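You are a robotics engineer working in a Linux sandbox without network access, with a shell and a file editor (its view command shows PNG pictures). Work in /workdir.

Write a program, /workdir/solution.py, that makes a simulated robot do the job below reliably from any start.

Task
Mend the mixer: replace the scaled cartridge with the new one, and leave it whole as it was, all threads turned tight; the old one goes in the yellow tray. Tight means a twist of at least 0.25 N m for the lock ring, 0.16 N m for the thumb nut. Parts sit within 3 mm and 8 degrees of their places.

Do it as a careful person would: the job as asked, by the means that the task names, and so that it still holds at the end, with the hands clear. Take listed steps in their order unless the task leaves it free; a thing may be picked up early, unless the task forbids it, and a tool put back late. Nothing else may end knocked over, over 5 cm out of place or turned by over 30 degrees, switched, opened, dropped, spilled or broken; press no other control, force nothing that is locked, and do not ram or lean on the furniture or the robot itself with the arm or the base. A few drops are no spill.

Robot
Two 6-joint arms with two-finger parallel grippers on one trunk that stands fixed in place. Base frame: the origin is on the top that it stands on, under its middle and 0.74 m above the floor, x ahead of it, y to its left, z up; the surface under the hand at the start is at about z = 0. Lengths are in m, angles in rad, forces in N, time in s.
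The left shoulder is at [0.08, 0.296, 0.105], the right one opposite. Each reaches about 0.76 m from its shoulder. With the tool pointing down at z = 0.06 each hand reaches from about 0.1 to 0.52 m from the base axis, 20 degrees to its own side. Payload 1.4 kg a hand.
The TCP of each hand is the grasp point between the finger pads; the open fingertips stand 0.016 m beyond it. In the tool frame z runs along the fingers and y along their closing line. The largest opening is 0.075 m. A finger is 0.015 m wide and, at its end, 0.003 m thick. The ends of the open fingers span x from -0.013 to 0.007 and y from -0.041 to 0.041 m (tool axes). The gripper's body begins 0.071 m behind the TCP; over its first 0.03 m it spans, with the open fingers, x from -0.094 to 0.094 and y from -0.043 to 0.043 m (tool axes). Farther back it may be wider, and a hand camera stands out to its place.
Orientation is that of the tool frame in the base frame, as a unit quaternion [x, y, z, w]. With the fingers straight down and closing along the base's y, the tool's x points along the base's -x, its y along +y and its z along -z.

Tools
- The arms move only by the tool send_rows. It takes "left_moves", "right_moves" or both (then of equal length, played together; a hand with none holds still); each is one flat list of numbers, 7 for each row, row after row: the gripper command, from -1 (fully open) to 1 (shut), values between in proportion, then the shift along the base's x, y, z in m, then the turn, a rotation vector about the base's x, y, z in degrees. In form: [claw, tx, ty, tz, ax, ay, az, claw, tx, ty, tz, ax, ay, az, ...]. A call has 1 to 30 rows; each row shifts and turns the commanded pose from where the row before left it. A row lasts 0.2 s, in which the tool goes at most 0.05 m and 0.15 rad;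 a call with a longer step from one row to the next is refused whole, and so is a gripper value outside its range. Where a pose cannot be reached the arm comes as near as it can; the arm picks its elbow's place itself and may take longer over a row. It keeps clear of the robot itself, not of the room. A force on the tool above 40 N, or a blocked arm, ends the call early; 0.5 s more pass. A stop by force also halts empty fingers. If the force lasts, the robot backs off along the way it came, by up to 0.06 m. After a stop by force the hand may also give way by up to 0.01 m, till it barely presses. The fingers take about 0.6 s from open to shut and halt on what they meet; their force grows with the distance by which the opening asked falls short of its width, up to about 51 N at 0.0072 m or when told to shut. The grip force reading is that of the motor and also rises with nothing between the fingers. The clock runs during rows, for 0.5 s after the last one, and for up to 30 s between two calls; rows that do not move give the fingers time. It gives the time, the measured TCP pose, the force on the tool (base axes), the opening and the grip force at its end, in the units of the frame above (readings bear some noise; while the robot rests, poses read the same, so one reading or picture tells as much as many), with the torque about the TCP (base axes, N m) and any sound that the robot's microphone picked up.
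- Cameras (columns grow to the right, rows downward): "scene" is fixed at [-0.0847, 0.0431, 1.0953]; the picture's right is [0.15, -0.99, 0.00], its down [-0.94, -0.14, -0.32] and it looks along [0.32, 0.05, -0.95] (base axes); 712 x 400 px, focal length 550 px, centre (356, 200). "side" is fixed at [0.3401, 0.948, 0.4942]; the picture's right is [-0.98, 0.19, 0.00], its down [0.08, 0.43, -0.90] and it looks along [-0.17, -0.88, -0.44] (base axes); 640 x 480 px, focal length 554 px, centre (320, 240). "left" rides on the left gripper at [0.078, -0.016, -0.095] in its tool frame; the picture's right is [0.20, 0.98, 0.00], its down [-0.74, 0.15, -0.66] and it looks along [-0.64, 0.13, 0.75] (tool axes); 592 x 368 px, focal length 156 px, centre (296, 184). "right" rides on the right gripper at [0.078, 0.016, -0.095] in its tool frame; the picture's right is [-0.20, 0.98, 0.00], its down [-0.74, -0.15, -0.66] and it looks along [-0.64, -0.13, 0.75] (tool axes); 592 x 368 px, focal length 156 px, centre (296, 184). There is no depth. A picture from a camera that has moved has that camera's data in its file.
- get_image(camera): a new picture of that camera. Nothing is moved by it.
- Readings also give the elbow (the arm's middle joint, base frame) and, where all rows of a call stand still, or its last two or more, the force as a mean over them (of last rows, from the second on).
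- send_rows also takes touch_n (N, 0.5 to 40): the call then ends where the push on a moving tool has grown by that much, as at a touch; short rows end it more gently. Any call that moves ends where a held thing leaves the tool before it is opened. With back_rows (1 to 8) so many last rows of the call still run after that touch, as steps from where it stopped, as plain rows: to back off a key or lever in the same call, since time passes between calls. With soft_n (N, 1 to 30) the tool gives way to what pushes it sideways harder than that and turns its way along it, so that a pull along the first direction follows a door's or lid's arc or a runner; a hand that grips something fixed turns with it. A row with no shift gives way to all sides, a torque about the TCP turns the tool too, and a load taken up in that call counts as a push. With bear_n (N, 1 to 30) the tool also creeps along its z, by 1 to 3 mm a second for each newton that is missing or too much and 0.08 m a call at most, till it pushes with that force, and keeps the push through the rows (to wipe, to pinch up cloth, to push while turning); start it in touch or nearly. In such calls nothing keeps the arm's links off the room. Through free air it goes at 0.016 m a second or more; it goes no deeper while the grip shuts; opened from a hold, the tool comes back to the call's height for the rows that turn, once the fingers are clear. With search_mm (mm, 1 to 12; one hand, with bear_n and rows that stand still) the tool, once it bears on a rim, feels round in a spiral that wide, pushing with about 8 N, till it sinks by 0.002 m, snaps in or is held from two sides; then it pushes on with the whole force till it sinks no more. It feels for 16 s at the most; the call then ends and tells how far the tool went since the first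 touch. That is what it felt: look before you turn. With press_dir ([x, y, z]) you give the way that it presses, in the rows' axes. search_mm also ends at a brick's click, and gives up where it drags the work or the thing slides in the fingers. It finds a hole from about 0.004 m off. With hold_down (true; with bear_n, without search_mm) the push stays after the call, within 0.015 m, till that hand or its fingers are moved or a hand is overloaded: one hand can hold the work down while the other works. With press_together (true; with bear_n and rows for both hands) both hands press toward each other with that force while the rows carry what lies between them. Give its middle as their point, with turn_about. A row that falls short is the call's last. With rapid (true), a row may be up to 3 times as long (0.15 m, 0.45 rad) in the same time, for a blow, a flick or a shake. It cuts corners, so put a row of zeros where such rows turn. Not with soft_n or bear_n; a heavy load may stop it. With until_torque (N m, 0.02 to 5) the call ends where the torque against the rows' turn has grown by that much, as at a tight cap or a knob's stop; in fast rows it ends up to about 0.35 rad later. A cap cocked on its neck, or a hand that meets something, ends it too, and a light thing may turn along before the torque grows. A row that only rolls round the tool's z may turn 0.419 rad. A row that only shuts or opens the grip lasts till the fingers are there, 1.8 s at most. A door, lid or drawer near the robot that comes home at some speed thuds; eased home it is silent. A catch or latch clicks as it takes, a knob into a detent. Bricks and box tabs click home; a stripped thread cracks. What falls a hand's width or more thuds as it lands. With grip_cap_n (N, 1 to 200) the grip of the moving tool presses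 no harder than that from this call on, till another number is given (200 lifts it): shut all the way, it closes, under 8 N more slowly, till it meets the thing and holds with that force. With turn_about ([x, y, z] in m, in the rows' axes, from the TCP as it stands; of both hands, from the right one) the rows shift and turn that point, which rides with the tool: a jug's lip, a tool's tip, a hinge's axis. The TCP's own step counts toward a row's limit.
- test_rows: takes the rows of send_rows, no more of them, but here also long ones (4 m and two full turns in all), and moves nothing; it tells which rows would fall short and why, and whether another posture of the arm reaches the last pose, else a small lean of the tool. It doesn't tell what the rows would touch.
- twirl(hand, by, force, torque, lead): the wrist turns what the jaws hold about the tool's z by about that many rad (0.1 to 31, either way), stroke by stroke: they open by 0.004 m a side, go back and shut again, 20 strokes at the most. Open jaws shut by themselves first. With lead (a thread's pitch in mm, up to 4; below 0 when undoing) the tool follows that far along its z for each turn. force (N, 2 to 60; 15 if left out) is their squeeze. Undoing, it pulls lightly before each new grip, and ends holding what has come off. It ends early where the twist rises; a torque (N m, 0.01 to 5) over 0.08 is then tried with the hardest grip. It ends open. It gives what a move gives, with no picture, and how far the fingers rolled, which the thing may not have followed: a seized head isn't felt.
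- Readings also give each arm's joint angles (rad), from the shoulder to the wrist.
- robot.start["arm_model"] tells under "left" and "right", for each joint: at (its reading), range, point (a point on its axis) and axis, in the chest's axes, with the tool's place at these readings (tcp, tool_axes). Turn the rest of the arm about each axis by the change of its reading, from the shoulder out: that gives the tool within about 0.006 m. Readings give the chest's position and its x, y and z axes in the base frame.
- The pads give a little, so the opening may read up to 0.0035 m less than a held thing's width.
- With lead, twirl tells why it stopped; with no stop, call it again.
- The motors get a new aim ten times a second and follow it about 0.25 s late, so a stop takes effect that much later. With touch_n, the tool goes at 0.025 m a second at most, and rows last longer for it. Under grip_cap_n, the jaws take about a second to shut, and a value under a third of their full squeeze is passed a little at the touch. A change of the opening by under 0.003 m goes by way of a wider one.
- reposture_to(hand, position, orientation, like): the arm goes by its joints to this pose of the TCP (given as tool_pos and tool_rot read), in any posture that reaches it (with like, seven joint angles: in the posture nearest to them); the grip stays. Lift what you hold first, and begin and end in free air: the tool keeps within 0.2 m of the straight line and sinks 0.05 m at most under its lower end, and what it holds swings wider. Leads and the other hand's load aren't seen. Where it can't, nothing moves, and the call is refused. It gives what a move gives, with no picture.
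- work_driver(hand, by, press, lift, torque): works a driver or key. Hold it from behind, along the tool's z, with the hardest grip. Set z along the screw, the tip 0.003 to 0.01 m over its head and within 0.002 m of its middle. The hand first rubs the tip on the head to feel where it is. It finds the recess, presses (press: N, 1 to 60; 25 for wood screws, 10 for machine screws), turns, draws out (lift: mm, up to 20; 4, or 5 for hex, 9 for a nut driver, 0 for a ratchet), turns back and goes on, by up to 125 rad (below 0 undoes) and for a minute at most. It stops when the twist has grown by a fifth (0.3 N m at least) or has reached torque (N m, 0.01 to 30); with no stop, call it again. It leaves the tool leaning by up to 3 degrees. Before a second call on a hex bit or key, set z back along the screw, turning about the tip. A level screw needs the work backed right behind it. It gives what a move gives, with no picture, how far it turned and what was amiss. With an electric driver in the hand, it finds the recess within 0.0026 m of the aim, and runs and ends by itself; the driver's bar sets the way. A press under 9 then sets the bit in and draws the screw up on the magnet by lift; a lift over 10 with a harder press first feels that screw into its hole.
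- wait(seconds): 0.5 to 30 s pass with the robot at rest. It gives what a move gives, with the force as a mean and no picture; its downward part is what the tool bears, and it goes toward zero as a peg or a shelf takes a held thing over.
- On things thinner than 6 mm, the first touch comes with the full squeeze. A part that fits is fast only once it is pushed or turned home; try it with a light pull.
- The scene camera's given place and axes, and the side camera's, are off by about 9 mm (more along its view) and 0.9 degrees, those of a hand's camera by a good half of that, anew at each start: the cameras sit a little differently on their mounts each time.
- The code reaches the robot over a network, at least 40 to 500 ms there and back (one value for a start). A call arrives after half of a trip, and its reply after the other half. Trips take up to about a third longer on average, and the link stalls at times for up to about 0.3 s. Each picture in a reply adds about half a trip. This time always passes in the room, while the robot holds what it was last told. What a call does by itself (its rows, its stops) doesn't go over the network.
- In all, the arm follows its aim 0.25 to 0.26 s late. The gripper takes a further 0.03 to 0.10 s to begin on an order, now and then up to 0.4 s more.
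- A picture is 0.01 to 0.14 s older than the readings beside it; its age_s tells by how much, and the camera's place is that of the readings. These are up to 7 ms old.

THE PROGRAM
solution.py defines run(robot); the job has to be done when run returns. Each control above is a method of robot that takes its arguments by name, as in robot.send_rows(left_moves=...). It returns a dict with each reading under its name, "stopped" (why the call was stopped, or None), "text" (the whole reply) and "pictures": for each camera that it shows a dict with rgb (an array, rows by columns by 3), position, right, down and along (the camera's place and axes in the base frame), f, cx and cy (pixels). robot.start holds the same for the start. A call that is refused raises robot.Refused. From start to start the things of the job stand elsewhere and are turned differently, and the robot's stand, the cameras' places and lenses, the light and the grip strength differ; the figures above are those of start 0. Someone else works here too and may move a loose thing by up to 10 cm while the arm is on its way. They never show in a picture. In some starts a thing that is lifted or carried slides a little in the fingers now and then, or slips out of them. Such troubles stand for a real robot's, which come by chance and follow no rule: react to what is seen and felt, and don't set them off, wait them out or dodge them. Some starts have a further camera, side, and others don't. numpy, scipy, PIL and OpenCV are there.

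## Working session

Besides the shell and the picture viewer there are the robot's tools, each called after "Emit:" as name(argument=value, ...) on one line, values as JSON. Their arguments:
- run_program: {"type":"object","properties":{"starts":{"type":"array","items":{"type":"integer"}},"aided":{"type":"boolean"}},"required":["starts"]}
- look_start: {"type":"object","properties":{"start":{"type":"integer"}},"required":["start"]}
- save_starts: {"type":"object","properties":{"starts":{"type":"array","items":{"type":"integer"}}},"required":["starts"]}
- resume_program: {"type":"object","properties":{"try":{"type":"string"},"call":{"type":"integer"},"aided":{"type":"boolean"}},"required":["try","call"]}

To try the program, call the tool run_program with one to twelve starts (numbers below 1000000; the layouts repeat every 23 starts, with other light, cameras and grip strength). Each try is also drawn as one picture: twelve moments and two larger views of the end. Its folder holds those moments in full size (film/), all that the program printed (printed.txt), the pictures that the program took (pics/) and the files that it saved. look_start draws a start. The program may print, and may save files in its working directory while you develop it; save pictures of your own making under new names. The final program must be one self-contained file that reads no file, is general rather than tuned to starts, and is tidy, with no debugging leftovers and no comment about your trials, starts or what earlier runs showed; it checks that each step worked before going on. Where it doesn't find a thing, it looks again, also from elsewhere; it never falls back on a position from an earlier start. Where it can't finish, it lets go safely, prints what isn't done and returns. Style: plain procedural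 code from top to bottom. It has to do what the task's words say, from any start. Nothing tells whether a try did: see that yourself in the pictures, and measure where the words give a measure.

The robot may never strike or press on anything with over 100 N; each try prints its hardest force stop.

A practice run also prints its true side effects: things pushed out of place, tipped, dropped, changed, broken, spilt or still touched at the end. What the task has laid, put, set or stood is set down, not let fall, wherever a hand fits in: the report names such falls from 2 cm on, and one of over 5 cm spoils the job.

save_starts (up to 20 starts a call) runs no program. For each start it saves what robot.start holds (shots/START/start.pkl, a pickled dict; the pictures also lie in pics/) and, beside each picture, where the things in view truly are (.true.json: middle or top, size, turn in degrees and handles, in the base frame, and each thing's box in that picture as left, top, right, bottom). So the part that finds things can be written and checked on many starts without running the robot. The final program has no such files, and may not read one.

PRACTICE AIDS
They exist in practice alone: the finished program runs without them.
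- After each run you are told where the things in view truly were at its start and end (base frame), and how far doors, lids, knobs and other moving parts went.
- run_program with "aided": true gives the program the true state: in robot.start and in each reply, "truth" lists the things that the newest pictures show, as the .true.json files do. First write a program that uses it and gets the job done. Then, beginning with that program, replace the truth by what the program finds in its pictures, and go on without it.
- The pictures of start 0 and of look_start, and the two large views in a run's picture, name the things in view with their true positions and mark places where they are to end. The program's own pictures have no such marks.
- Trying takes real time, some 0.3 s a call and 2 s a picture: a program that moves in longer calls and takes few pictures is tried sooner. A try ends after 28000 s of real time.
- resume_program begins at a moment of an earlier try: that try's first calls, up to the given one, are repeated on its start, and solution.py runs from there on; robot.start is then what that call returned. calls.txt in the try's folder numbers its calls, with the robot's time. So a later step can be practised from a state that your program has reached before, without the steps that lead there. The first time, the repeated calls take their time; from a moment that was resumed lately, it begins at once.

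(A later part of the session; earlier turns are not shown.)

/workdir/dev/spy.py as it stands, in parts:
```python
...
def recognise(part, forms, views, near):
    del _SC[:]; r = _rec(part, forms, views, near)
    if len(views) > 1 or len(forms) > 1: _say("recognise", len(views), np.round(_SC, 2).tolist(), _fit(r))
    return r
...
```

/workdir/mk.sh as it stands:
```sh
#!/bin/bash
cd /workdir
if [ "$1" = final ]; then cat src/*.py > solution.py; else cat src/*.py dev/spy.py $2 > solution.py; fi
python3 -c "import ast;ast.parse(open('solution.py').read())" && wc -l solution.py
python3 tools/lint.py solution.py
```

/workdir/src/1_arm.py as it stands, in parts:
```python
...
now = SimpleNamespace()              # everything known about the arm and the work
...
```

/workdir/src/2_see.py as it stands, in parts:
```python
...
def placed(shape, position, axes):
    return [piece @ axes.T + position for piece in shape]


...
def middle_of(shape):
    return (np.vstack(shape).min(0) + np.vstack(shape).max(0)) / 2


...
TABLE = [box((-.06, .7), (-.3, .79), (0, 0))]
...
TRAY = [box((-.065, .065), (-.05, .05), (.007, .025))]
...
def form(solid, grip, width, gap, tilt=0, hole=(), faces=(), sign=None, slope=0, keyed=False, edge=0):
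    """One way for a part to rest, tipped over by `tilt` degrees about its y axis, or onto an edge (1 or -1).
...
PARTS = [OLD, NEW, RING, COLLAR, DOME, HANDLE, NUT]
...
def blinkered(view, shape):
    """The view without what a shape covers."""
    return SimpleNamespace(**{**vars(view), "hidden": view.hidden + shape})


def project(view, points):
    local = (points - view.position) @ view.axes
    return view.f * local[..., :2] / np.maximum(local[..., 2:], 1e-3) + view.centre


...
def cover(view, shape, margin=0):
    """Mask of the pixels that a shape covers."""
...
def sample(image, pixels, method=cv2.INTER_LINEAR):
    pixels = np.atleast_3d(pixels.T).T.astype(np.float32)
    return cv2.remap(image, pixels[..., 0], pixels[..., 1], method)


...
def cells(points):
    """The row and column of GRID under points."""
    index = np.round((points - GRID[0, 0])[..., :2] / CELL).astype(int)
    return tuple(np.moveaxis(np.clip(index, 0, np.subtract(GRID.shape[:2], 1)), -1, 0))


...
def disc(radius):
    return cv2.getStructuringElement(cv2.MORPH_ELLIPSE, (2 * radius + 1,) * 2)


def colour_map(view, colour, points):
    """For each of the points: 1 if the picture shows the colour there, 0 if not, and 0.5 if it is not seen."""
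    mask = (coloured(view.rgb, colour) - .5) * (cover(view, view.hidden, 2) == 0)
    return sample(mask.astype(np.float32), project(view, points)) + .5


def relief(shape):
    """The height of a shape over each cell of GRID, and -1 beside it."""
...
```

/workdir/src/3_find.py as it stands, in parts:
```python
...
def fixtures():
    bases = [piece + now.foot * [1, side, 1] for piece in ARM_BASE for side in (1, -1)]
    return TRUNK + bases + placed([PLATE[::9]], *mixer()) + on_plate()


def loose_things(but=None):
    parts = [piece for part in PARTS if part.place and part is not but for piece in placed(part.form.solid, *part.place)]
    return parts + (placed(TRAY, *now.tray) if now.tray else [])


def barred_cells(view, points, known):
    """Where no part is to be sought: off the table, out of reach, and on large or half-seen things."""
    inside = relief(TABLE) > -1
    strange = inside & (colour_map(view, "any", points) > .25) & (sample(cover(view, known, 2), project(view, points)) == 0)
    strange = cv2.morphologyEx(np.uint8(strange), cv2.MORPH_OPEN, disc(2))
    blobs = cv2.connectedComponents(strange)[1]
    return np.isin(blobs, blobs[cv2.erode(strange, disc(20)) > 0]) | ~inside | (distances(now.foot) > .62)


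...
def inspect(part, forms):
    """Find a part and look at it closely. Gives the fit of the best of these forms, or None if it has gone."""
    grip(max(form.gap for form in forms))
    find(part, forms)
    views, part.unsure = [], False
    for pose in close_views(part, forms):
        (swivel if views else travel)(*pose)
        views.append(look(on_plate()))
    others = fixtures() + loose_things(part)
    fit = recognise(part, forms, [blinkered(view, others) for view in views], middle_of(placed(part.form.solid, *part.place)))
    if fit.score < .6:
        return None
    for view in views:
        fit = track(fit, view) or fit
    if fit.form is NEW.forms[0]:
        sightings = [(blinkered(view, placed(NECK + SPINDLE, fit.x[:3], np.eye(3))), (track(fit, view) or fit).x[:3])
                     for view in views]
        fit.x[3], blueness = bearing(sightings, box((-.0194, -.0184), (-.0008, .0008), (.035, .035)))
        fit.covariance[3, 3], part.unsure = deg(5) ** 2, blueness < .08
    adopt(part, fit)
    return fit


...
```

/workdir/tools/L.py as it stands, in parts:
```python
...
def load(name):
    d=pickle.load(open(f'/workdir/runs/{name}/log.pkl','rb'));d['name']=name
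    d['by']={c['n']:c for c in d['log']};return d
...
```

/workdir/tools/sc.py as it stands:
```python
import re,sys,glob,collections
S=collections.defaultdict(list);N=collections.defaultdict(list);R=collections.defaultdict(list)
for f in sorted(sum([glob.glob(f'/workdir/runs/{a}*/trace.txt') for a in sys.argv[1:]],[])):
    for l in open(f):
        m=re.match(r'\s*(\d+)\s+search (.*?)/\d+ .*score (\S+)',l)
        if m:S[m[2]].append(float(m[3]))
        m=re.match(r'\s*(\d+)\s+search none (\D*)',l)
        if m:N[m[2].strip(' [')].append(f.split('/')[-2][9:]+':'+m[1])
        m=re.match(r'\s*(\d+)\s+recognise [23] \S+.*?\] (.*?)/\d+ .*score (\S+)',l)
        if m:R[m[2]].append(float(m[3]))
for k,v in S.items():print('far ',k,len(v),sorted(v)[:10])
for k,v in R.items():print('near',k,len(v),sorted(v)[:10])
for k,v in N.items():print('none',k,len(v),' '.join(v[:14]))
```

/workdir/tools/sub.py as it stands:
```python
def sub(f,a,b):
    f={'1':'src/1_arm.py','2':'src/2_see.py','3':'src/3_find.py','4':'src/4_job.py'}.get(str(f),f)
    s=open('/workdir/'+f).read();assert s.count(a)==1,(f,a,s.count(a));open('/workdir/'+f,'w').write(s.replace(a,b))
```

Emit:
run_program(starts=[2012,2013,2014,2015,2016,2017,2018,2019,2020,2021,2022,2023], aided=true)

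```text
start 2012: the program ran to its end; ended at 1287 s after 699 calls; force stops 0; side effects: none; picture: runs/039_start2012/film.png
truly, at the start (base frame, m): new cartridge middle [0.271, 0.016, 0.043], turned -73.0 degrees; mixer handle middle [0.308, 0.15, 0.136], turned -90.0 degrees; cover dome middle [0.34, 0.15, 0.109], turned -90.0 degrees; thumb nut middle [0.34, 0.15, 0.154], turned -90.0 degrees; yellow tray top [0.224, -0.082, 0.004], turned 175.0 degrees; scrap tray middle [0.224, -0.082, 0.013], turned 175.0 degrees; leaflet middle [0.488, 0.545, 0.133], turned -104.0 degrees
truly, at the end (base frame, m): new cartridge middle [0.338, 0.15, 0.113], turned -89.0 degrees; mixer handle middle [0.308, 0.15, 0.136], turned -89.0 degrees; cover dome middle [0.34, 0.15, 0.109], turned -90.0 degrees; thumb nut middle [0.34, 0.15, 0.154], turned -13.0 degrees; scaled cartridge middle [0.224, -0.081, 0.047], turned -129.0 degrees; yellow tray top [0.224, -0.082, 0.004], turned 175.0 degrees; leaflet middle [0.488, 0.545, 0.133], turned -104.0 degrees; scrap tray middle [0.224, -0.082, 0.013], turned 175.0 degrees
The mixer is mended.

start 2013: the program ran to its end; ended at 1262 s after 713 calls; force stops 0; side effects: none; picture: runs/039_start2013/film.png
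truly, at the start (base frame, m): new cartridge middle [0.245, -0.127, 0.043], turned 129.0 degrees; mixer handle middle [0.308, 0.15, 0.136], turned -90.0 degrees; cover dome middle [0.34, 0.15, 0.109], turned -90.0 degrees; thumb nut middle [0.34, 0.15, 0.154], turned -90.0 degrees; yellow tray top [0.387, -0.093, 0.004], turned -106.0 degrees; leaflet middle [0.57, 0.364, 0.133], turned -94.0 degrees; scrap tray middle [0.387, -0.093, 0.013], turned -106.0 degrees
truly, at the end (base frame, m): new cartridge middle [0.338, 0.15, 0.113], turned -93.0 degrees; mixer handle middle [0.308, 0.151, 0.136], turned -93.0 degrees; cover dome middle [0.34, 0.15, 0.109], turned -91.0 degrees; thumb nut middle [0.34, 0.15, 0.154], turned -18.0 degrees; scaled cartridge middle [0.384, -0.092, 0.047], turned -112.0 degrees; yellow tray top [0.387, -0.093, 0.004], turned -106.0 degrees
The mixer is mended.

start 2014: the program ran to its end; ended at 1379 s after 807 calls; force stops 0; side effects: none; picture: runs/039_start2014/film.png
truly, at the start (base frame, m): new cartridge middle [0.224, 0.08, 0.043], turned -60.0 degrees; mixer handle middle [0.308, 0.15, 0.136], turned -90.0 degrees; cover dome middle [0.34, 0.15, 0.109], turned -90.0 degrees; thumb nut middle [0.34, 0.15, 0.154], turned -90.0 degrees; yellow tray top [0.233, -0.097, 0.004], turned -88.0 degrees; scrap tray middle [0.233, -0.097, 0.013], turned -88.0 degrees; leaflet middle [0.495, 0.545, 0.133], turned -92.0 degrees
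truly, at the end (base frame, m): new cartridge middle [0.339, 0.15, 0.113], turned -91.0 degrees; mixer handle middle [0.309, 0.151, 0.136], turned -91.0 degrees; cover dome middle [0.34, 0.15, 0.109], turned -87.0 degrees; thumb nut middle [0.34, 0.15, 0.154], turned -22.0 degrees; scaled cartridge middle [0.235, -0.098, 0.047], turned -128.0 degrees; yellow tray top [0.233, -0.097, 0.004], turned -88.0 degrees; leaflet middle [0.495, 0.545, 0.133], turned -92.0 degrees; scrap tray middle [0.233, -0.097, 0.013], turned -88.0 degrees
Mishap: the handle slipped out of the fingers.
The mixer is mended.

start 2015: the program ran to its end; ended at 1211 s after 702 calls; force stops 0; side effects: none; picture: runs/039_start2015/film.png
truly, at the start (base frame, m): new cartridge middle [0.199, 0.108, 0.043], turned -35.0 degrees; mixer handle middle [0.308, 0.15, 0.136], turned -90.0 degrees; cover dome middle [0.34, 0.15, 0.109], turned -90.0 degrees; thumb nut middle [0.34, 0.15, 0.154], turned -90.0 degrees; yellow tray top [0.177, -0.081, 0.004], turned -177.0 degrees; leaflet middle [0.545, 0.505, 0.133], turned -105.0 degrees; scrap tray middle [0.177, -0.081, 0.013], turned -177.0 degrees
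truly, at the end (base frame, m): new cartridge middle [0.338, 0.15, 0.113], turned -90.0 degrees; mixer handle middle [0.308, 0.15, 0.136], turned -90.0 degrees; cover dome middle [0.34, 0.15, 0.109], turned -93.0 degrees; thumb nut middle [0.34, 0.15, 0.154], turned -18.0 degrees; scaled cartridge middle [0.176, -0.079, 0.047], turned -135.0 degrees; yellow tray top [0.177, -0.081, 0.004], turned -177.0 degrees; leaflet middle [0.545, 0.505, 0.133], turned -105.0 degrees; scrap tray middle [0.177, -0.081, 0.013], turned -177.0 degrees
The mixer is mended.

start 2016: the program ran to its end; ended at 1319 s after 741 calls; force stops 0; side effects: none; picture: runs/039_start2016/film.png
truly, at the start (base frame, m): new cartridge middle [0.192, 0.104, 0.043], turned 73.0 degrees; mixer handle middle [0.308, 0.15, 0.136], turned -90.0 degrees; cover dome middle [0.34, 0.15, 0.109], turned -90.0 degrees; thumb nut middle [0.34, 0.15, 0.154], turned -90.0 degrees; yellow tray top [0.336, -0.122, 0.004], turned -89.0 degrees; scrap tray middle [0.336, -0.122, 0.013], turned -89.0 degrees; leaflet middle [0.656, 0.384, 0.133], turned -94.0 degrees
truly, at the end (base frame, m): new cartridge middle [0.339, 0.15, 0.113], turned -87.0 degrees; mixer handle middle [0.309, 0.149, 0.136], turned -89.0 degrees; cover dome middle [0.34, 0.15, 0.109], turned -93.0 degrees; thumb nut middle [0.34, 0.15, 0.154], turned -17.0 degrees; scaled cartridge middle [0.344, -0.124, 0.047], turned -117.0 degrees; yellow tray top [0.336, -0.122, 0.004], turned -89.0 degrees; scrap tray middle [0.336, -0.122, 0.013], turned -89.0 degrees
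The mixer is mended.

start 2017: the program ran to its end; ended at 1272 s after 705 calls; force stops 0; side effects: none; picture: runs/039_start2017/film.png
truly, at the start (base frame, m): new cartridge middle [0.225, 0.051, 0.043], turned 17.0 degrees; mixer handle middle [0.308, 0.15, 0.136], turned -90.0 degrees; cover dome middle [0.34, 0.15, 0.109], turned -90.0 degrees; thumb nut middle [0.34, 0.15, 0.154], turned -90.0 degrees; yellow tray top [0.245, -0.128, 0.004], turned 111.0 degrees; scrap tray middle [0.245, -0.128, 0.013], turned 111.0 degrees; leaflet middle [0.652, 0.427, 0.133], turned -90.0 degrees
truly, at the end (base frame, m): new cartridge middle [0.339, 0.15, 0.113], turned -87.0 degrees; mixer handle middle [0.309, 0.149, 0.136], turned -88.0 degrees; cover dome middle [0.34, 0.15, 0.109], turned -95.0 degrees; thumb nut middle [0.34, 0.15, 0.154], turned -20.0 degrees; scaled cartridge middle [0.245, -0.126, 0.047], turned -129.0 degrees; yellow tray top [0.245, -0.128, 0.004], turned 111.0 degrees; scrap tray middle [0.245, -0.128, 0.013], turned 111.0 degrees
The mixer is mended.

start 2018: the program ran to its end; ended at 1519 s after 943 calls; force stops 0; side effects: none; picture: runs/039_start2018/film.png
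truly, at the start (base frame, m): new cartridge middle [0.244, 0.122, 0.043], turned -11.0 degrees; mixer handle middle [0.308, 0.15, 0.136], turned -90.0 degrees; cover dome middle [0.34, 0.15, 0.109], turned -90.0 degrees; thumb nut middle [0.34, 0.15, 0.154], turned -90.0 degrees; yellow tray top [0.29, -0.178, 0.004], turned -92.0 degrees; scrap tray middle [0.29, -0.178, 0.013], turned -92.0 degrees; leaflet middle [0.631, 0.365, 0.133], turned -86.0 degrees
truly, at the end (base frame, m): new cartridge middle [0.338, 0.149, 0.113], turned -89.0 degrees; mixer handle middle [0.308, 0.149, 0.136], turned -89.0 degrees; cover dome middle [0.34, 0.15, 0.109], turned -101.0 degrees; thumb nut middle [0.34, 0.15, 0.154], turned 74.0 degrees; scaled cartridge middle [0.291, -0.174, 0.047], turned -125.0 degrees; yellow tray top [0.29, -0.178, 0.004], turned -92.0 degrees; scrap tray middle [0.29, -0.178, 0.013], turned -92.0 degrees
Mishap: the cover dome does not go into its place.
Mishap: the thumb nut slipped out of the fingers.
The mixer is mended.

start 2019: the program ran to its end; ended at 1304 s after 725 calls; force stops 0; side effects: none; picture: runs/039_start2019/film.png
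truly, at the start (base frame, m): new cartridge middle [0.229, 0.058, 0.043], turned 152.0 degrees; mixer handle middle [0.308, 0.15, 0.136], turned -90.0 degrees; cover dome middle [0.34, 0.15, 0.109], turned -90.0 degrees; thumb nut middle [0.34, 0.15, 0.154], turned -90.0 degrees; yellow tray top [0.338, -0.129, 0.004], turned -96.0 degrees; scrap tray middle [0.338, -0.129, 0.013], turned -96.0 degrees; leaflet middle [0.608, 0.369, 0.133], turned -106.0 degrees
truly, at the end (base frame, m): new cartridge middle [0.338, 0.15, 0.113], turned -88.0 degrees; mixer handle middle [0.308, 0.149, 0.136], turned -89.0 degrees; cover dome middle [0.34, 0.15, 0.109], turned -90.0 degrees; thumb nut middle [0.34, 0.15, 0.154], turned -16.0 degrees; scaled cartridge middle [0.344, -0.131, 0.047], turned -117.0 degrees; yellow tray top [0.338, -0.129, 0.004], turned -96.0 degrees; scrap tray middle [0.338, -0.129, 0.013], turned -96.0 degrees
The mixer is mended.

start 2020: the program ran to its end; ended at 1341 s after 715 calls; force stops 0; side effects: none; picture: runs/039_start2020/film.png
truly, at the start (base frame, m): new cartridge middle [0.188, -0.01, 0.043], turned 117.0 degrees; mixer handle middle [0.308, 0.15, 0.136], turned -90.0 degrees; cover dome middle [0.34, 0.15, 0.109], turned -90.0 degrees; thumb nut middle [0.34, 0.15, 0.154], turned -90.0 degrees; yellow tray top [0.26, -0.167, 0.004], turned -58.0 degrees; scrap tray middle [0.26, -0.167, 0.013], turned -58.0 degrees; leaflet middle [0.607, 0.407, 0.133], turned -79.0 degrees
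truly, at the end (base frame, m): new cartridge middle [0.339, 0.15, 0.113], turned -88.0 degrees; mixer handle middle [0.309, 0.15, 0.136], turned -89.0 degrees; cover dome middle [0.34, 0.15, 0.109], turned -94.0 degrees; thumb nut middle [0.34, 0.15, 0.154], turned -26.0 degrees; scaled cartridge middle [0.257, -0.165, 0.047], turned -129.0 degrees; yellow tray top [0.26, -0.167, 0.004], turned -58.0 degrees; scrap tray middle [0.26, -0.167, 0.013], turned -58.0 degrees
The mixer is mended.

start 2021: the program ran to its end; ended at 1481 s after 702 calls; force stops 0; side effects: none; picture: runs/039_start2021/film.png
truly, at the start (base frame, m): new cartridge middle [0.191, -0.061, 0.043], turned -66.0 degrees; mixer handle middle [0.308, 0.15, 0.136], turned -90.0 degrees; cover dome middle [0.34, 0.15, 0.109], turned -90.0 degrees; thumb nut middle [0.34, 0.15, 0.154], turned -90.0 degrees; yellow tray top [0.356, -0.067, 0.004], turned -129.0 degrees; leaflet middle [0.569, 0.373, 0.133], turned -86.0 degrees; scrap tray middle [0.356, -0.067, 0.013], turned -129.0 degrees
truly, at the end (base frame, m): new cartridge middle [0.338, 0.15, 0.113], turned -91.0 degrees; mixer handle middle [0.308, 0.151, 0.136], turned -91.0 degrees; cover dome middle [0.34, 0.15, 0.109], turned -94.0 degrees; thumb nut middle [0.34, 0.15, 0.154], turned -13.0 degrees; scaled cartridge middle [0.356, -0.069, 0.047], turned -113.0 degrees; yellow tray top [0.356, -0.067, 0.004], turned -129.0 degrees
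The mixer is mended.

start 2022: the program ran to its end; ended at 1439 s after 719 calls; force stops 0; side effects: none; picture: runs/039_start2022/film.png
truly, at the start (base frame, m): new cartridge middle [0.2, -0.112, 0.043], turned -21.0 degrees; mixer handle middle [0.208, 0.1, 0.136], turned -90.0 degrees; cover dome middle [0.24, 0.1, 0.109], turned -90.0 degrees; thumb nut middle [0.24, 0.1, 0.154], turned -90.0 degrees; yellow tray top [0.367, -0.223, 0.004], turned -64.0 degrees; scrap tray middle [0.367, -0.223, 0.013], turned -64.0 degrees; leaflet middle [0.448, 0.475, 0.133], turned -88.0 degrees
truly, at the end (base frame, m): new cartridge middle [0.239, 0.1, 0.113], turned -89.0 degrees; mixer handle middle [0.209, 0.099, 0.136], turned -89.0 degrees; cover dome middle [0.24, 0.1, 0.109], turned -90.0 degrees; thumb nut middle [0.24, 0.1, 0.154], turned -15.0 degrees; scaled cartridge middle [0.37, -0.215, 0.047], turned -100.0 degrees; yellow tray top [0.367, -0.223, 0.004], turned -64.0 degrees; leaflet middle [0.448, 0.475, 0.133], turned -88.0 degrees; scrap tray middle [0.367, -0.223, 0.013], turned -64.0 degrees
The mixer is mended.

start 2023: the program ran to its end; ended at 1452 s after 720 calls; force stops 0; side effects: none; picture: runs/039_start2023/film.png
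truly, at the start (base frame, m): new cartridge middle [0.234, -0.081, 0.043], turned -74.0 degrees; mixer handle middle [0.208, 0.1, 0.136], turned -90.0 degrees; cover dome middle [0.24, 0.1, 0.109], turned -90.0 degrees; thumb nut middle [0.24, 0.1, 0.154], turned -90.0 degrees; yellow tray top [0.361, -0.145, 0.004], turned -54.0 degrees; scrap tray middle [0.361, -0.145, 0.013], turned -54.0 degrees; leaflet middle [0.408, 0.455, 0.133], turned -84.0 degrees
truly, at the end (base frame, m): new cartridge middle [0.239, 0.1, 0.113], turned -92.0 degrees; mixer handle middle [0.209, 0.101, 0.136], turned -92.0 degrees; cover dome middle [0.24, 0.1, 0.109], turned -91.0 degrees; thumb nut middle [0.24, 0.1, 0.154], turned -19.0 degrees; scaled cartridge middle [0.36, -0.142, 0.047], turned -99.0 degrees; yellow tray top [0.361, -0.145, 0.004], turned -54.0 degrees; leaflet middle [0.408, 0.455, 0.133], turned -84.0 degrees; scrap tray middle [0.361, -0.145, 0.013], turned -54.0 degrees
The mixer is mended.
```

```bash
cd /workdir; python3 tools/sc.py 039; grep -h "screw_down Tz" runs/039_*/trace.txt | awk '{print $(NF-3),$(NF-2),$(NF-1),$NF}' | paste - - ; grep -v "locate\|track\|recognise" runs/039_start2018/trace.txt | sed -n '/put_on cover dome/,$p' | cut -c1-190 | head -150
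```

```text
far  new cartridge 26 [0.78, 0.84, 0.85, 0.92, 0.92, 0.93, 0.93, 0.93, 0.93, 0.94]
far  lock ring 12 [0.78, 0.82, 0.83, 0.83, 0.83, 0.83, 0.84, 0.84, 0.84, 0.85]
far  limit collar 12 [0.72, 0.72, 0.73, 0.74, 0.74, 0.74, 0.74, 0.75, 0.76, 0.76]
far  cover dome 15 [0.81, 0.82, 0.82, 0.82, 0.82, 0.83, 0.83, 0.83, 0.83, 0.84]
far  handle 15 [0.74, 0.84, 0.88, 0.94, 0.94, 0.94, 0.95, 0.95, 0.95, 0.96]
far  thumb nut 15 [0.9, 0.93, 0.93, 0.93, 0.93, 0.93, 0.94, 0.94, 0.94, 0.94]
near new cartridge 14 [0.64, 0.9, 0.94, 0.95, 0.95, 0.95, 0.95, 0.95, 0.95, 0.95]
near lock ring 12 [0.79, 0.86, 0.87, 0.88, 0.9, 0.9, 0.9, 0.9, 0.91, 0.91]
near limit collar 12 [0.84, 0.86, 0.87, 0.88, 0.88, 0.88, 0.89, 0.89, 0.89, 0.9]
near cover dome 15 [0.3, 0.8, 0.87, 0.87, 0.88, 0.88, 0.88, 0.89, 0.89, 0.9]
near handle 15 [0.79, 0.94, 0.95, 0.96, 0.96, 0.96, 0.96, 0.96, 0.96, 0.97]
near thumb nut 15 [0.93, 0.95, 0.95, 0.95, 0.95, 0.96, 0.96, 0.96, 0.96, 0.96]
none new cartridge 7 2013:36 2013:292 2013:295 2013:298 2013:301 2023:36 2023:291
0.32, 0.38, 0.45, 0.54]	0.11, 0.08, 0.36, 0.4]
0.49, 0.37, 0.54, 0.65]	0.28, 0.35, 0.41, 0.44]
0.13, 0.46, 0.37, 0.65]	0.31, 0.37, 0.39, 0.42]
0.28, 0.35, 0.52, 0.58]	0.34, 0.39, 0.33, 0.45]
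0.41, 0.25, 0.54, 0.63]	0.36, 0.36, 0.36, 0.44]
0.08, 0.31, 0.41, 0.53]	0.28, 0.32, 0.39, 0.42]
0.44, 0.29, 0.54, 0.6]	0.3, 0.38, 0.39, 0.49]
0.44, 0.4, 0.52, 0.59]	0.32, 0.38, 0.38, 0.42]
0.4, 0.44, 0.45, 0.58]	0.34, 0.33, 0.37, 0.46]
0.06, 0.38, 0.41, 0.62]	0.08, 0.33, 0.31, 0.41]
0.23, 0.59, 0.3, 0.53]	0.28, 0.31, 0.33, 0.39]
0.09, 0.38, 0.38, 0.58]	0.06, 0.34, 0.35, 0.4]
 495  put_on cover dome t=865
 495   fetch cover dome t=865
 499    search cover dome/0 n=0 share 0.00 score 0.84 x [2.0,633.0,0.0] size 0.000 true-est [-7.4,-7.8,0.5] yaw 0 tilt 0 age 0
 499    choose_grip [100.0, 13.0, 0.075] roll 0
 506    inspect cover dome/0 n=45 share 0.66 score 0.00 x [1.9,629.0,3.3] size -0.001 true-est [-9.3,-1.3,-2.8] yaw 0 tilt 0 age 0
 506    take cover dome t=884
 506     choose_grip [100.0, 13.0, 0.075] roll -0
 512     press_down True z 5.0 F [-1.1, 1.5, 7.0] 
 513     feel_table z 3.3 lowest 4.8 cover dome/0 n=43 share 0.61 score 0.00 x [3.0,628.5,3.3] size -0.001 true-est [-2.9,-7.7,-2.8] yaw 0 tilt 0 age 0
 517     close_on True w 0.0528 f 52 hand [3.0,628.7,9.0]
 517     hold [1.2,-0.0,5.0] HELD true-est [-3.0,-7.6,-3.4] yaw 0 tilt 0 age 0
 518   lower_into_place cover dome t=901
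 527    press_down True z 112.8 F [4.7, -2.2, 5.1] HELD true-est [-0.9,-0.2,0.7] yaw 0 tilt 9 age 0
 528    is_seated False cover dome [0.34, 0.15, 0.13] yaw -96.0 tilt 9 age 0
 537    press_down True z 102.9 F [3.0, -0.2, 9.2] HELD true-est [-1.4,-0.7,0.6] yaw 0 tilt 9 age 0
 538    is_seated False cover dome [0.339, 0.151, 0.119] yaw -96.0 tilt 9 age 0
 542    press_down True z 113.7 F [4.6, -2.3, 6.4] HELD true-est [-1.1,-0.4,-0.2] yaw 0 tilt 9 age 0
 543    is_seated False cover dome [0.342, 0.149, 0.13] yaw -96.0 tilt 9 age 0
 554    press_down True z 104.9 F [5.2, -3.7, 6.2] HELD true-est [-0.5,-0.6,-0.4] yaw 0 tilt 9 age 0
 555    is_seated False cover dome [0.339, 0.151, 0.121] yaw -97.0 tilt 9 age 0
 565    press_down True z 109.4 F [4.4, -2.2, 5.2] HELD true-est [-1.2,-1.2,0.1] yaw 0 tilt 9 age 0
 566    is_seated False cover dome [0.336, 0.15, 0.126] yaw -96.0 tilt 9 age 0
 577    press_down True z 106.0 F [0.6, -2.0, 8.2] HELD true-est [-1.1,0.4,0.5] yaw 0 tilt 9 age 0
 578    is_seated False cover dome [0.336, 0.152, 0.123] yaw -96.0 tilt 9 age 0
 585    press_down True z 113.6 F [5.7, -2.3, 6.1] HELD true-est [-0.7,-0.1,-0.1] yaw 0 tilt 10 age 0
 586    is_seated False cover dome [0.343, 0.148, 0.13] yaw -96.0 tilt 10 age 0
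 587    RAISE Mishap the cover dome does not go into its place
 587  recover cover dome t=964
 589   park  t=967
 592    free_spot [14.1,626.6,0.0]
 596    press_down True z 5.9 F [0.9, 1.9, 8.7] HELD true-est [-3.5,-9.5,-2.4] yaw 0 tilt 8 age 0
 599    let_go cover dome [0.025, 0.624, 0.017] yaw 30.0 tilt 0 age 0
 599   stand_up cover dome t=984
 603    search cover dome/90 n=0 share 0.00 score 0.93 x [6.8,619.9,0.0] size 0.000 true-est [6.7,-3.0,-9.5] yaw 130 tilt 0 age 0
 603    choose_grip [180.0, 0.0, 0.075] roll 71
 610    inspect cover dome/0 n=47 share 0.71 score 0.00 x [16.0,626.3,3.4] size 0.004 true-est [-7.5,5.5,-2.9] yaw 0 tilt 0 age 0
 610  put_on cover dome t=1003
 610   fetch cover dome t=1003
 615    search cover dome/0 n=0 share 0.00 score 0.84 x [17.0,627.0,0.0] size 0.000 true-est [-4.0,-7.5,0.5] yaw 0 tilt 0 age 0
 615    choose_grip [100.0, 13.0, 0.075] roll 3
 622    inspect cover dome/0 n=48 share 0.71 score 0.00 x [16.0,625.7,3.6] size -0.000 true-est [-9.0,-1.5,-3.1] yaw 0 tilt 0 age 0
 622    take cover dome t=1026
 622     choose_grip [100.0, 13.0, 0.075] roll 2
 628     press_down True z 4.9 F [-1.4, 2.7, 8.1] 
 629     feel_table z 3.3 lowest 4.6 cover dome/0 n=44 share 0.64 score 0.00 x [17.1,625.6,3.3] size 0.002 true-est [-3.0,-7.5,-2.8] yaw 0 tilt 0 age 0
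 632     close_on True w 0.0525 f 52 hand [17.4,625.6,10.1]
 632     hold [1.0,0.0,6.4] HELD true-est [-4.4,-7.0,-3.1] yaw 0 tilt 0 age 0
 633   lower_into_place cover dome t=1042
 651    press_down True z 92.2 F [3.9, -0.7, 9.5] HELD true-est [-1.3,-0.2,1.3] yaw 0 tilt 3 age 0
 652    press_down True z 91.8 F [2.9, -0.3, 14.2] HELD true-est [-1.5,-0.4,1.7] yaw 0 tilt 3 age 0
 653    is_seated True cover dome [0.34, 0.15, 0.11] yaw -98.0 tilt 3 age 0
 656   let_go cover dome [0.34, 0.15, 0.11] yaw -101.0 tilt 0 age 0
 660   !! ['press_down', 'go', 'follow', 'send'] None ['heard: snap']
 661   press_down True z 126.3 F [1.7, -0.9, 13.5] 
 665   let_go cover dome [0.34, 0.15, 0.109] yaw -101.0 tilt 0 age 0
 665  put_on handle t=1079
 665   fetch handle t=1079
 669    search handle/0 n=0 share 0.00 score 0.98 x [187.4,652.3,0.0] size 0.000 true-est [-2.3,-8.3,0.2] yaw 0 tilt 11 age 0
 669    choose_grip [0.0, 13.0, 0.045] roll -0
 676    inspect handle/0 n=129 share 0.83 score 0.00 x [185.4,648.1,4.4] size -0.032 true-est [-5.7,-6.0,-4.2] yaw -1 tilt 11 age 0
 676    take handle t=1099
 676     choose_grip [0.0, 13.0, 0.045] roll 1
 682     press_down True z 6.2 F [-1.1, 0.9, 9.0] 
 683     feel_table z 4.2 lowest 4.8 handle/0 n=120 share 0.74 score 0.00 x [187.2,647.8,4.2] size -0.015 true-est [2.0,-6.6,-3.9] yaw -1 tilt 11 age 0
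 686     close_on True w 0.0211 f 52 hand [177.4,620.2,10.8]
 686     hold [-26.6,0.0,15.4] HELD true-est [0.6,-6.7,-4.3] yaw -0 tilt 11 age 0
 687   lower_into_place handle t=1116
 705    press_down True z 130.1 F [4.1, -1.0, 6.1] HELD true-est [-0.8,1.2,-2.7] yaw -0 tilt 2 age 0
 706    press_down True z 130.1 F [3.5, -1.5, 7.9] HELD true-est [-1.1,1.2,-2.2] yaw -0 tilt 2 age 0
 707    is_seated True handle [0.308, 0.15, 0.137] yaw -90.0 tilt 2 age 0
 710   let_go handle [0.308, 0.149, 0.134] yaw -89.0 tilt 4 age 0
 710  put_on thumb nut t=1139
 710   fetch thumb nut t=1139
 714    search thumb nut/0 n=0 share 0.00 score 0.93 x [97.0,653.0,0.0] size 0.000 true-est [-3.1,-8.4,0.0] yaw 0 tilt 0 age 0
 714    choose_grip [80.0, 13.0, 0.045] roll -4
 721    inspect thumb nut/0 n=41 share 0.93 score 0.00 x [96.8,650.9,4.2] size 0.005 true-est [-7.5,-3.9,-4.2] yaw 0 tilt 0 age 0
 721    take thumb nut t=1157
 721     choose_grip [80.0, 13.0, 0.045] roll -4
 727     press_down True z 5.0 F [-1.2, 0.5, 7.8] 
 728     feel_table z 3.5 lowest 4.8 thumb nut/0 n=42 share 0.95 score 0.00 x [98.0,649.8,3.5] size 0.000 true-est [0.4,-7.1,-3.5] yaw 0 tilt 0 age 0
 731     close_on True w 0.0240 f 52 hand [97.6,650.5,10.3]
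 731     hold [0.1,-0.0,6.0] HELD true-est [-0.5,-7.4,-3.5] yaw 0 tilt 0 age 0
 732     !! ['rise', 'go', 'follow', 'send'] stopped in row 9 (left hand): the held thing left the tool; the commanded pose is now the measured one ['stopped in row 9 (left hand): the held t
 732     RAISE Mishap the thumb nut slipped out of the fingers
 732  recover thumb nut t=1171
 735   let_go thumb nut [0.14, 0.659, 0.008] yaw 143.0 tilt 180 age 0
 735   stand_up thumb nut t=1176
 739    search thumb nut/180 n=0 share 0.00 score 0.95 x [133.0,662.0,0.0] size 0.000 true-est [-2.2,-7.3,0.0] yaw -0 tilt 180 age 0
 739    choose_grip [80.0, 0.0, 0.045] roll 1
 746    inspect thumb nut/180 n=0 share 0.00 score 0.99 x [132.3,662.7,0.0] size 0.000 true-est [-8.2,-2.2,0.0] yaw -0 tilt 180 age 0
 746    take thumb nut t=1192
 746     choose_grip [80.0, 0.0, 0.045] roll 1
 751     press_down True z 4.1 F [0.2, 2.4, 5.3] 
 752     feel_table z 4.0 lowest 5.6 thumb nut/180 n=0 share 0.00 score 0.99 x [132.3,662.7,4.0] size 0.000 true-est [-2.3,-8.2,-4.0] yaw -0 tilt 180 age 0
 755     close_on True w 0.0239 f 52 hand [132.3,663.7,9.0]
 755     hold [1.1,-0.0,4.9] HELD true-est [-2.1,-9.4,-4.0] yaw 0 tilt 180 age 0
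 756    tumble thumb nut t=1207
 759     free_spot [78.8,569.1,0.0]
 764     press_down True z 1.3 F [0.2, 0.8, 7.0] HELD true-est [6.0,-3.9,-1.3] yaw 0 tilt 180 age 0
 769     close_on True w 0.0237 f 52 hand [77.8,568.6,8.7]
 773     press_down True z 16.8 F [0.0, -0.6, 7.4] 
 779     close_on True w 0.0233 f 52 hand [80.9,569.2,16.9]
 785     press_down True z 10.6 F [0.3, -0.4, 6.7] 
 788     let_go thumb nut [0.099, 0.57, 0.008] yaw 146.0 tilt 0 age 0
 792    search thumb nut/0 n=0 share 0.00 score 0.95 x [94.0,573.0,0.0] size 0.000 true-est [-2.6,-5.2,0.0] yaw -0 tilt 0 age 0
 792    choose_grip [80.0, 13.0, 0.045] roll -3
 799    inspect thumb nut/0 n=36 share 0.86 score 0.00 x [91.0,572.0,3.2] size 0.003 true-est [-7.4,-3.6,-3.2] yaw -0 tilt 0 age 0
 799  put_on thumb nut t=1273
 799   fetch thumb nut t=1273
 804    search thumb nut/0 n=0 share 0.00 score 0.94 x [93.0,572.0,0.0] size 0.000 true-est [-1.3,-6.2,0.0] yaw -0 tilt 0 age 0
 804    choose_grip [80.0, 13.0, 0.045] roll -3
 811    inspect thumb nut/0 n=35 share 0.81 score 0.00 x [91.1,572.4,3.0] size 0.006 true-est [-7.6,-3.3,-3.0] yaw -0 tilt 0 age 0
 811    take thumb nut t=1293
 811     choose_grip [80.0, 13.0, 0.045] roll -3
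 816     press_down True z 4.6 F [0.3, 1.1, 7.7] 
 817     feel_table z 2.7 lowest 4.2 thumb nut/0 n=35 share 0.80 score 0.00 x [90.0,571.9,2.7] size 0.013 true-est [-0.3,-9.2,-2.7] yaw -0 tilt 0 age 0
 820     close_on True w 0.0241 f 52 hand [90.1,572.2,8.7]
 820     hold [0.0,0.0,6.0] HELD true-est [-1.1,-8.0,-2.8] yaw 0 tilt 1 age 0
 821   lower_into_place thumb nut t=1307
 837    press_down True z 148.6 F [5.9, -2.4, 8.6] HELD true-est [-0.6,1.0,1.4] yaw 0 tilt 0 age 0
 838    press_down True z 148.7 F [5.2, -2.6, 9.1] HELD true-est [-0.6,1.0,1.3] yaw 0 tilt 0 age 0
 843    comes_off False thumb nut [0.34, 0.15, 0.158] yaw -17.0 tilt 0 age 0
 843    is_seated True thumb nut [0.34, 0.15, 0.158] yaw -17.0 tilt 0 age 0
 843   screw_down thumb nut t=1332
 847    close_on True w 0.0235 f 25 hand [-1.1,-0.9,156.4]
 853    close_on True w 0.0242 f 25 hand [0.5,-0.2,155.2]
 860    close_on True w 0.0240 f 25 hand [-0.8,-0.3,153.4]
 866    close_on True w 0.0238 f 26 hand [0.1,-0.6,155.8]
 872    close_on True w 0.0237 f 24 hand [0.3,-0.3,153.9]
 878    close_on True w 0.0235 f 26 hand [0.0,-0.5,155.1]
 885    close_on True w 0.0245 f 25 hand [-0.3,-0.7,154.1]
 892    close_on True w 0.0238 f 26 hand [-0.3,-0.4,153.3]
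 898    close_on True w 0.0239 f 25 hand [-0.3,-0.3,153.8]
 904    close_on True w 0.0241 f 25 hand [-0.5,-0.6,152.7]
 910    close_on True w 0.0237 f 26 hand [-0.2,-0.4,153.4]
 916    close_on True w 0.0241 f 25 hand [-0.2,-0.8,153.3]
 922    close_on True w 0.0234 f 25 hand [-0.6,-0.2,153.6]
 928    close_on True w 0.0236 f 52 hand [0.4,-0.2,151.7]
 932   screw_down Tz [0.11, 0.08, 0.12, 0.11, 0.08, 0.11, 0.1, 0.12, 0.11, 0.09, 0.07, 0.1, 0.11, 0.1, 0.09, 0.09, 0.08, 0.07, 0.07, 0.14, 0.08, 0.09, 0.07, 0.11, 0.1, 0.11, 0.11, 0.09, 0.09
 935   let_go thumb nut [0.34, 0.15, 0.154] yaw 74.0 tilt 0 age 0
 935  straighten handle t=1509
 939   bearing 2 blue 0.21 true [1.0, 1.0]
 939  withdraw  t=1512
 941   let_go handle [0.308, 0.149, 0.136] yaw -89.0 tilt 0 age 0
 943  end t=1519 real 1291 cpu 64 est [12.0,5.0,22.9,5.5,-15.1,5.6,-18.8,-2.3,330.9,149.6,8.3]
```

```bash
cd /workdir && cat dev/x7.py; grep -n "screw_down\|put_on\|withdraw" runs/039_start2017/trace.txt | cut -c1-80; python3 - <<'E'
exec(open('/workdir/tools/L.py').read())
L=load('039_start2017')
for c in L['log']:
    if 'unscrew' in c['stack'] and c['stack'][-3:-1]==['unscrew','follow']: print(c['n'],c['left_ft_torque'])
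E
grep "screw_down Tz" runs/039_start2017/trace.txt
```

```text
# ---- experiment: handle on its edge
def _run(robot):
    get_ready(robot)
    look_around()
    persist(remove, NUT)
    _T["_last"] = HANDLE
    take_off(HANDLE)
    for side in (1, -1):
        spot = free_spot(lathe((.03, 0), (.07, 0)), STORE)
        axes = spin(azimuth_of(spot)) @ turn([0, -deg(66), 0]) @ spin(deg(90) * side)
        p, r = holding(spot + UP * .014, axes)
        travel(p + UP * .014, r); press_down(p, r)
        now.held, HANDLE.place = None, (spot, np.eye(3))
        relax(); grip(.028); go(hand()[0] - r[:, 2] * .03 + UP * .003, r, .005); rise()
        find(HANDLE, HANDLE.forms)
        print("made", _true(HANDLE)["tilt"], HANDLE.form.edge, end=" ")
        n = now.robot.n
        stand_up(HANDLE)
        print("->", _true(HANDLE)["tilt"], now.robot.n - n, "calls;", end=" ")
        fetch(HANDLE)
    park()
    withdraw()
118: 279  put_on new cartridge t=542
146: 317  put_on lock ring t=595
171: 359   screw_down lock ring t=667
186: 414   screw_down Tz [0.1, 0.1, 0.11, 0.1, 0.09, 0.1, 0.13, 0.08, 0.09, 0.11
188: 417  put_on limit collar t=797
214: 457  put_on cover dome t=860
242: 507  put_on handle t=935
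272: 561  put_on thumb nut t=1011
297: 601   screw_down thumb nut t=1073
326: 694   screw_down Tz [0.11, 0.11, 0.09, 0.11, 0.1, 0.07, 0.1, 0.07, 0.1, 0.1
331: 701  withdraw  t=1264
46 [0.43, 0.28, -0.11]
51 [0.19, 0.15, -0.08]
56 [0.33, 0.17, -0.07]
61 [0.32, 0.09, -0.14]
66 [0.37, 0.26, -0.1]
71 [0.23, 0.11, -0.07]
76 [0.33, 0.18, -0.07]
81 [0.26, 0.1, -0.08]
87 [0.37, 0.13, -0.12]
94 [0.26, 0.05, -0.1]
101 [0.31, 0.13, -0.09]
107 [0.37, 0.21, -0.13]
114 [0.33, 0.23, -0.15]
121 [-0.03, -0.04, -0.04]
208 [0.4, 0.54, -0.14]
213 [0.39, 0.51, -0.15]
218 [0.39, 0.35, -0.13]
223 [0.43, 0.54, -0.14]
227 [0.46, 0.58, -0.13]
234 [0.38, 0.43, -0.14]
241 [-0.08, -0.03, -0.06]
 414   screw_down Tz [0.1, 0.1, 0.11, 0.1, 0.09, 0.1, 0.13, 0.08, 0.09, 0.11, 0.1, 0.13, 0.09, 0.09, 0.1, 0.12, 0.13, 0.11, 0.12, 0.11, 0.04, 0.11, 0.08, 0.31, 0.41, 0.53]
 694   screw_down Tz [0.11, 0.11, 0.09, 0.11, 0.1, 0.07, 0.1, 0.07, 0.1, 0.1, 0.09, 0.09, 0.09, 0.07, 0.09, 0.08, 0.1, 0.08, 0.1, 0.1, 0.12, 0.09, 0.09, 0.07, 0.1, 0.11, 0.05, 0.07, 0.08, 0.05, 0.09, 0.06, 0.06, 0.08, 0.08, 0.15, 0.29, 0.28, 0.32, 0.39, 0.42]
```

```bash
cd /workdir && awk 'length>120 {print FILENAME":"FNR": "length": "$0}' src/*.py; cat tools/lint.py | head -30; python3 tools/ins.py ring,nut 039 2>&1 | tail -30 | cut -c1-200
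```

```text
src/3_find.py:96: 121:     parts = [piece for part in PARTS if part.place and part is not but for piece in placed(part.form.solid, *part.place)]
src/3_find.py:103: 124:     strange = inside & (colour_map(view, "any", points) > .25) & (sample(cover(view, known, 2), project(view, points)) == 0)
src/3_find.py:118: 123:     return max((fit for fit in fits if fit.score > .65), key=lambda fit: fit.score - doubt[cells(fit.x[:3])], default=None)
src/3_find.py:174: 126:     fit = recognise(part, forms, [blinkered(view, others) for view in views], middle_of(placed(part.form.solid, *part.place)))
import ast,sys,builtins,dis,types
src=open(sys.argv[1]).read();code=compile(src,'s','exec');tree=ast.parse(src)
defined=set(dir(builtins));used=set()
def walk(c,top):
    for i in dis.get_instructions(c):
        if i.opname in('STORE_NAME','STORE_GLOBAL'):defined.add(i.argval)
        if i.opname in('LOAD_GLOBAL','LOAD_NAME'):used.add(i.argval)
    for k in c.co_consts:
        if isinstance(k,types.CodeType):walk(k,False)
walk(code,True)
print('undefined:',sorted(used-defined),'unused:',sorted(n for n in defined-used-set(dir(builtins)) if not n.startswith('_') and n!='run'))
for f in ast.walk(tree):
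    if isinstance(f,ast.FunctionDef) and not f.name.startswith('_'):
        st={n.id for n in ast.walk(f) if isinstance(n,ast.Name) and isinstance(n.ctx,ast.Store)}|{a.arg for a in f.args.args}
        ld={n.id for n in ast.walk(f) if isinstance(n,ast.Name) and isinstance(n.ctx,ast.Load)}
        if st-ld-{'_'}:print(f.name,'unused locals',st-ld-{'_'})
        top={n.name for n in tree.body if isinstance(n,ast.FunctionDef)}
        calls={n.func.id for n in ast.walk(f) if isinstance(n,ast.Call) and isinstance(n.func,ast.Name)}
        if st&top&calls:print(f.name,'SHADOWS',st&top&calls)
start2012 lock r 353 no  [0.3,0.1,117.9]/[-0.6,0.8,117.0] [0.0,1.3,104.6]/[0.1,1.4,104.0] [-1.2,1.2,103.9]/[-0.5,2.2,104.0]
start2012 thumb  589 OK  [-0.0,0.1,160.9]/[0.0,0.0,160.0] [0.3,-0.2,150.1]/[0.0,0.0,150.0] [-0.3,-0.7,149.2]/[0.0,0.0,150.0]
start2013 lock r 372 OK  [-0.1,0.6,118.2]/[-0.6,0.8,116.0] [-0.1,-0.1,101.9]/[0.0,0.0,100.0] [0.5,-0.4,99.9]/[0.0,0.0,98.0]
start2013 thumb  600 OK  [0.1,-0.3,161.1]/[-1.3,-0.5,161.0] [1.9,0.4,149.7]/[0.0,0.0,150.0] [0.9,-0.7,149.1]/[0.0,0.0,150.0]
start2014 lock r 356 OK  [-0.4,0.4,117.9]/[0.8,0.6,118.0] [-0.3,-0.9,98.1]/[0.0,0.0,98.0] [-0.4,-0.7,97.3]/[0.0,0.0,98.0]
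start2014 thumb  695 OK  [0.0,-0.1,160.9]/[0.4,0.9,160.0] [-0.6,-0.8,149.6]/[0.0,0.0,150.0] [-0.8,-0.9,149.4]/[0.0,0.0,150.0]
start2015 lock r 353 OK  [-0.1,-0.1,119.7]/[0.0,0.0,119.0] [0.2,-0.5,99.0]/[0.0,0.0,98.0] [0.0,-0.8,98.5]/[0.0,0.0,98.0]
start2015 thumb  583 OK  [0.1,0.2,160.7]/[0.5,0.9,161.0] [0.1,-0.6,149.7]/[0.0,0.0,150.0] [0.3,-0.9,149.2]/[0.0,0.0,150.0]
start2016 lock r 386 no  [-0.2,0.3,118.6]/[-2.0,0.9,117.0] [-0.0,1.1,106.0]/[-1.3,1.6,104.0] [-1.2,0.5,105.4]/[-1.3,1.5,104.0]
start2016 thumb  625 OK  [0.7,0.0,160.7]/[1.3,0.5,161.0] [0.1,-0.3,149.6]/[0.0,0.0,150.0] [-0.5,-0.6,148.9]/[0.0,0.0,150.0]
start2017 lock r 350 no  [-0.0,0.4,120.2]/[-0.6,0.8,117.0] [0.4,-0.5,101.6]/[0.0,0.0,98.0] [-0.3,-1.1,101.4]/[0.0,0.0,98.0]
start2017 thumb  593 OK  [0.4,0.1,161.0]/[-0.9,0.4,162.0] [1.0,-0.7,149.2]/[0.0,0.0,150.0] [0.6,-1.0,148.9]/[0.0,0.0,150.0]
start2018 lock r 390 OK  [0.2,0.7,119.0]/[-0.6,0.8,118.0] [1.0,-0.4,98.5]/[0.0,0.0,98.0] [0.4,-0.8,97.9]/[0.0,0.0,98.0]
start2018 thumb  835 OK  [0.2,-0.3,161.4]/[-0.9,0.4,162.0] [1.1,-0.5,149.1]/[0.0,0.0,150.0] [0.8,-1.2,148.6]/[0.0,0.0,150.0]
start2019 lock r 367 no  [-0.2,0.6,117.9]/[0.1,1.4,117.0] [-0.2,1.0,105.3]/[-0.5,2.2,104.0] [-0.2,1.0,104.3]/[-0.5,2.2,104.0]
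start2019 lock r 383 no  [-3.7,-0.3,118.8]/[-3.5,1.0,118.0] [-2.4,0.2,105.5]/[-2.1,0.9,104.0] [-2.3,0.1,104.9]/[-2.1,0.9,104.0]
start2019 thumb  612 OK  [0.5,-0.2,160.9]/[-0.9,0.4,161.0] [1.1,-0.4,149.2]/[0.0,0.0,150.0] [0.8,-0.9,149.0]/[0.0,0.0,150.0]
start2020 lock r 360 OK  [0.1,-0.1,120.1]/[0.8,0.6,119.0] [-0.4,-1.0,99.4]/[0.0,0.0,98.0] [-0.5,-1.1,99.2]/[0.0,0.0,98.0]
start2020 thumb  594 OK  [0.1,-0.3,162.9]/[1.4,0.4,163.0] [-1.4,-0.8,149.1]/[0.0,0.0,150.0] [-0.2,-0.1,149.0]/[0.0,0.0,150.0]
start2021 lock r 354 OK  [0.5,0.5,119.0]/[-0.6,0.8,119.0] [1.2,-0.4,98.8]/[0.0,0.0,98.0] [0.6,-0.5,98.4]/[0.0,0.0,98.0]
start2021 thumb  589 OK  [0.2,0.8,161.8]/[-0.9,0.5,162.0] [1.3,-0.3,149.7]/[0.0,0.0,150.0] [1.0,-0.8,149.4]/[0.0,0.0,150.0]
start2022 lock r 354 OK  [-0.5,0.2,118.5]/[0.5,0.9,119.0] [-0.4,-1.0,98.3]/[0.0,0.0,99.0] [0.2,-0.6,97.1]/[0.0,0.0,98.0]
start2022 thumb  607 no  [0.2,-0.0,161.9]/[1.1,0.9,162.0] [-0.4,0.4,155.5]/[0.2,2.0,156.0] [0.1,-1.0,153.8]/[1.1,0.9,154.0]
start2023 lock r 374 OK  [0.1,-0.0,118.5]/[0.0,0.0,118.0] [0.0,-0.2,99.4]/[0.0,0.0,99.0] [-1.0,-0.5,98.2]/[0.0,0.0,98.0]
start2023 thumb  606 OK  [0.5,-0.3,161.6]/[0.0,0.0,161.0] [0.8,-0.4,150.7]/[0.0,0.0,150.0] [1.1,-0.5,150.5]/[0.0,0.0,150.0]
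```

```bash
cd /workdir && python3 - <<'E'
exec(open('/workdir/tools/sub.py').read())
sub(3,'''    parts = [piece for part in PARTS if part.place and part is not but for piece in placed(part.form.solid, *part.place)]
    return parts + (placed(TRAY, *now.tray) if now.tray else [])''','''    shapes = [placed(part.form.solid, *part.place) for part in PARTS if part.place and part is not but]
    return sum(shapes, placed(TRAY, *now.tray) if now.tray else [])''')
sub(3,'''    inside = relief(TABLE) > -1
    strange = inside & (colour_map(view, "any", points) > .25) & (sample(cover(view, known, 2), project(view, points)) == 0)
    strange = cv2.morphologyEx(np.uint8(strange), cv2.MORPH_OPEN, disc(2))''','''    inside, unknown = relief(TABLE) > -1, sample(cover(view, known, 2), project(view, points)) == 0
    strange = np.uint8(inside & unknown & (colour_map(view, "any", points) > .25))
    strange = cv2.morphologyEx(strange, cv2.MORPH_OPEN, disc(2))''')
sub(3,'''    return max((fit for fit in fits if fit.score > .65), key=lambda fit: fit.score - doubt[cells(fit.x[:3])], default=None)''',
'''    fits = [fit for fit in fits if fit.score > .65]
    return max(fits, key=lambda fit: fit.score - doubt[cells(fit.x[:3])], default=None)''')
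sub(3,'''    others = fixtures() + loose_things(part)
    fit = recognise(part, forms, [blinkered(view, others) for view in views], middle_of(placed(part.form.solid, *part.place)))''',
'''    others, near = fixtures() + loose_things(part), middle_of(placed(part.form.solid, *part.place))
    fit = recognise(part, forms, [blinkered(view, others) for view in views], near)''')
E
./mk.sh final; cp -r src src_v39
```

```text
1569 solution.py
undefined: [] unused: []
```

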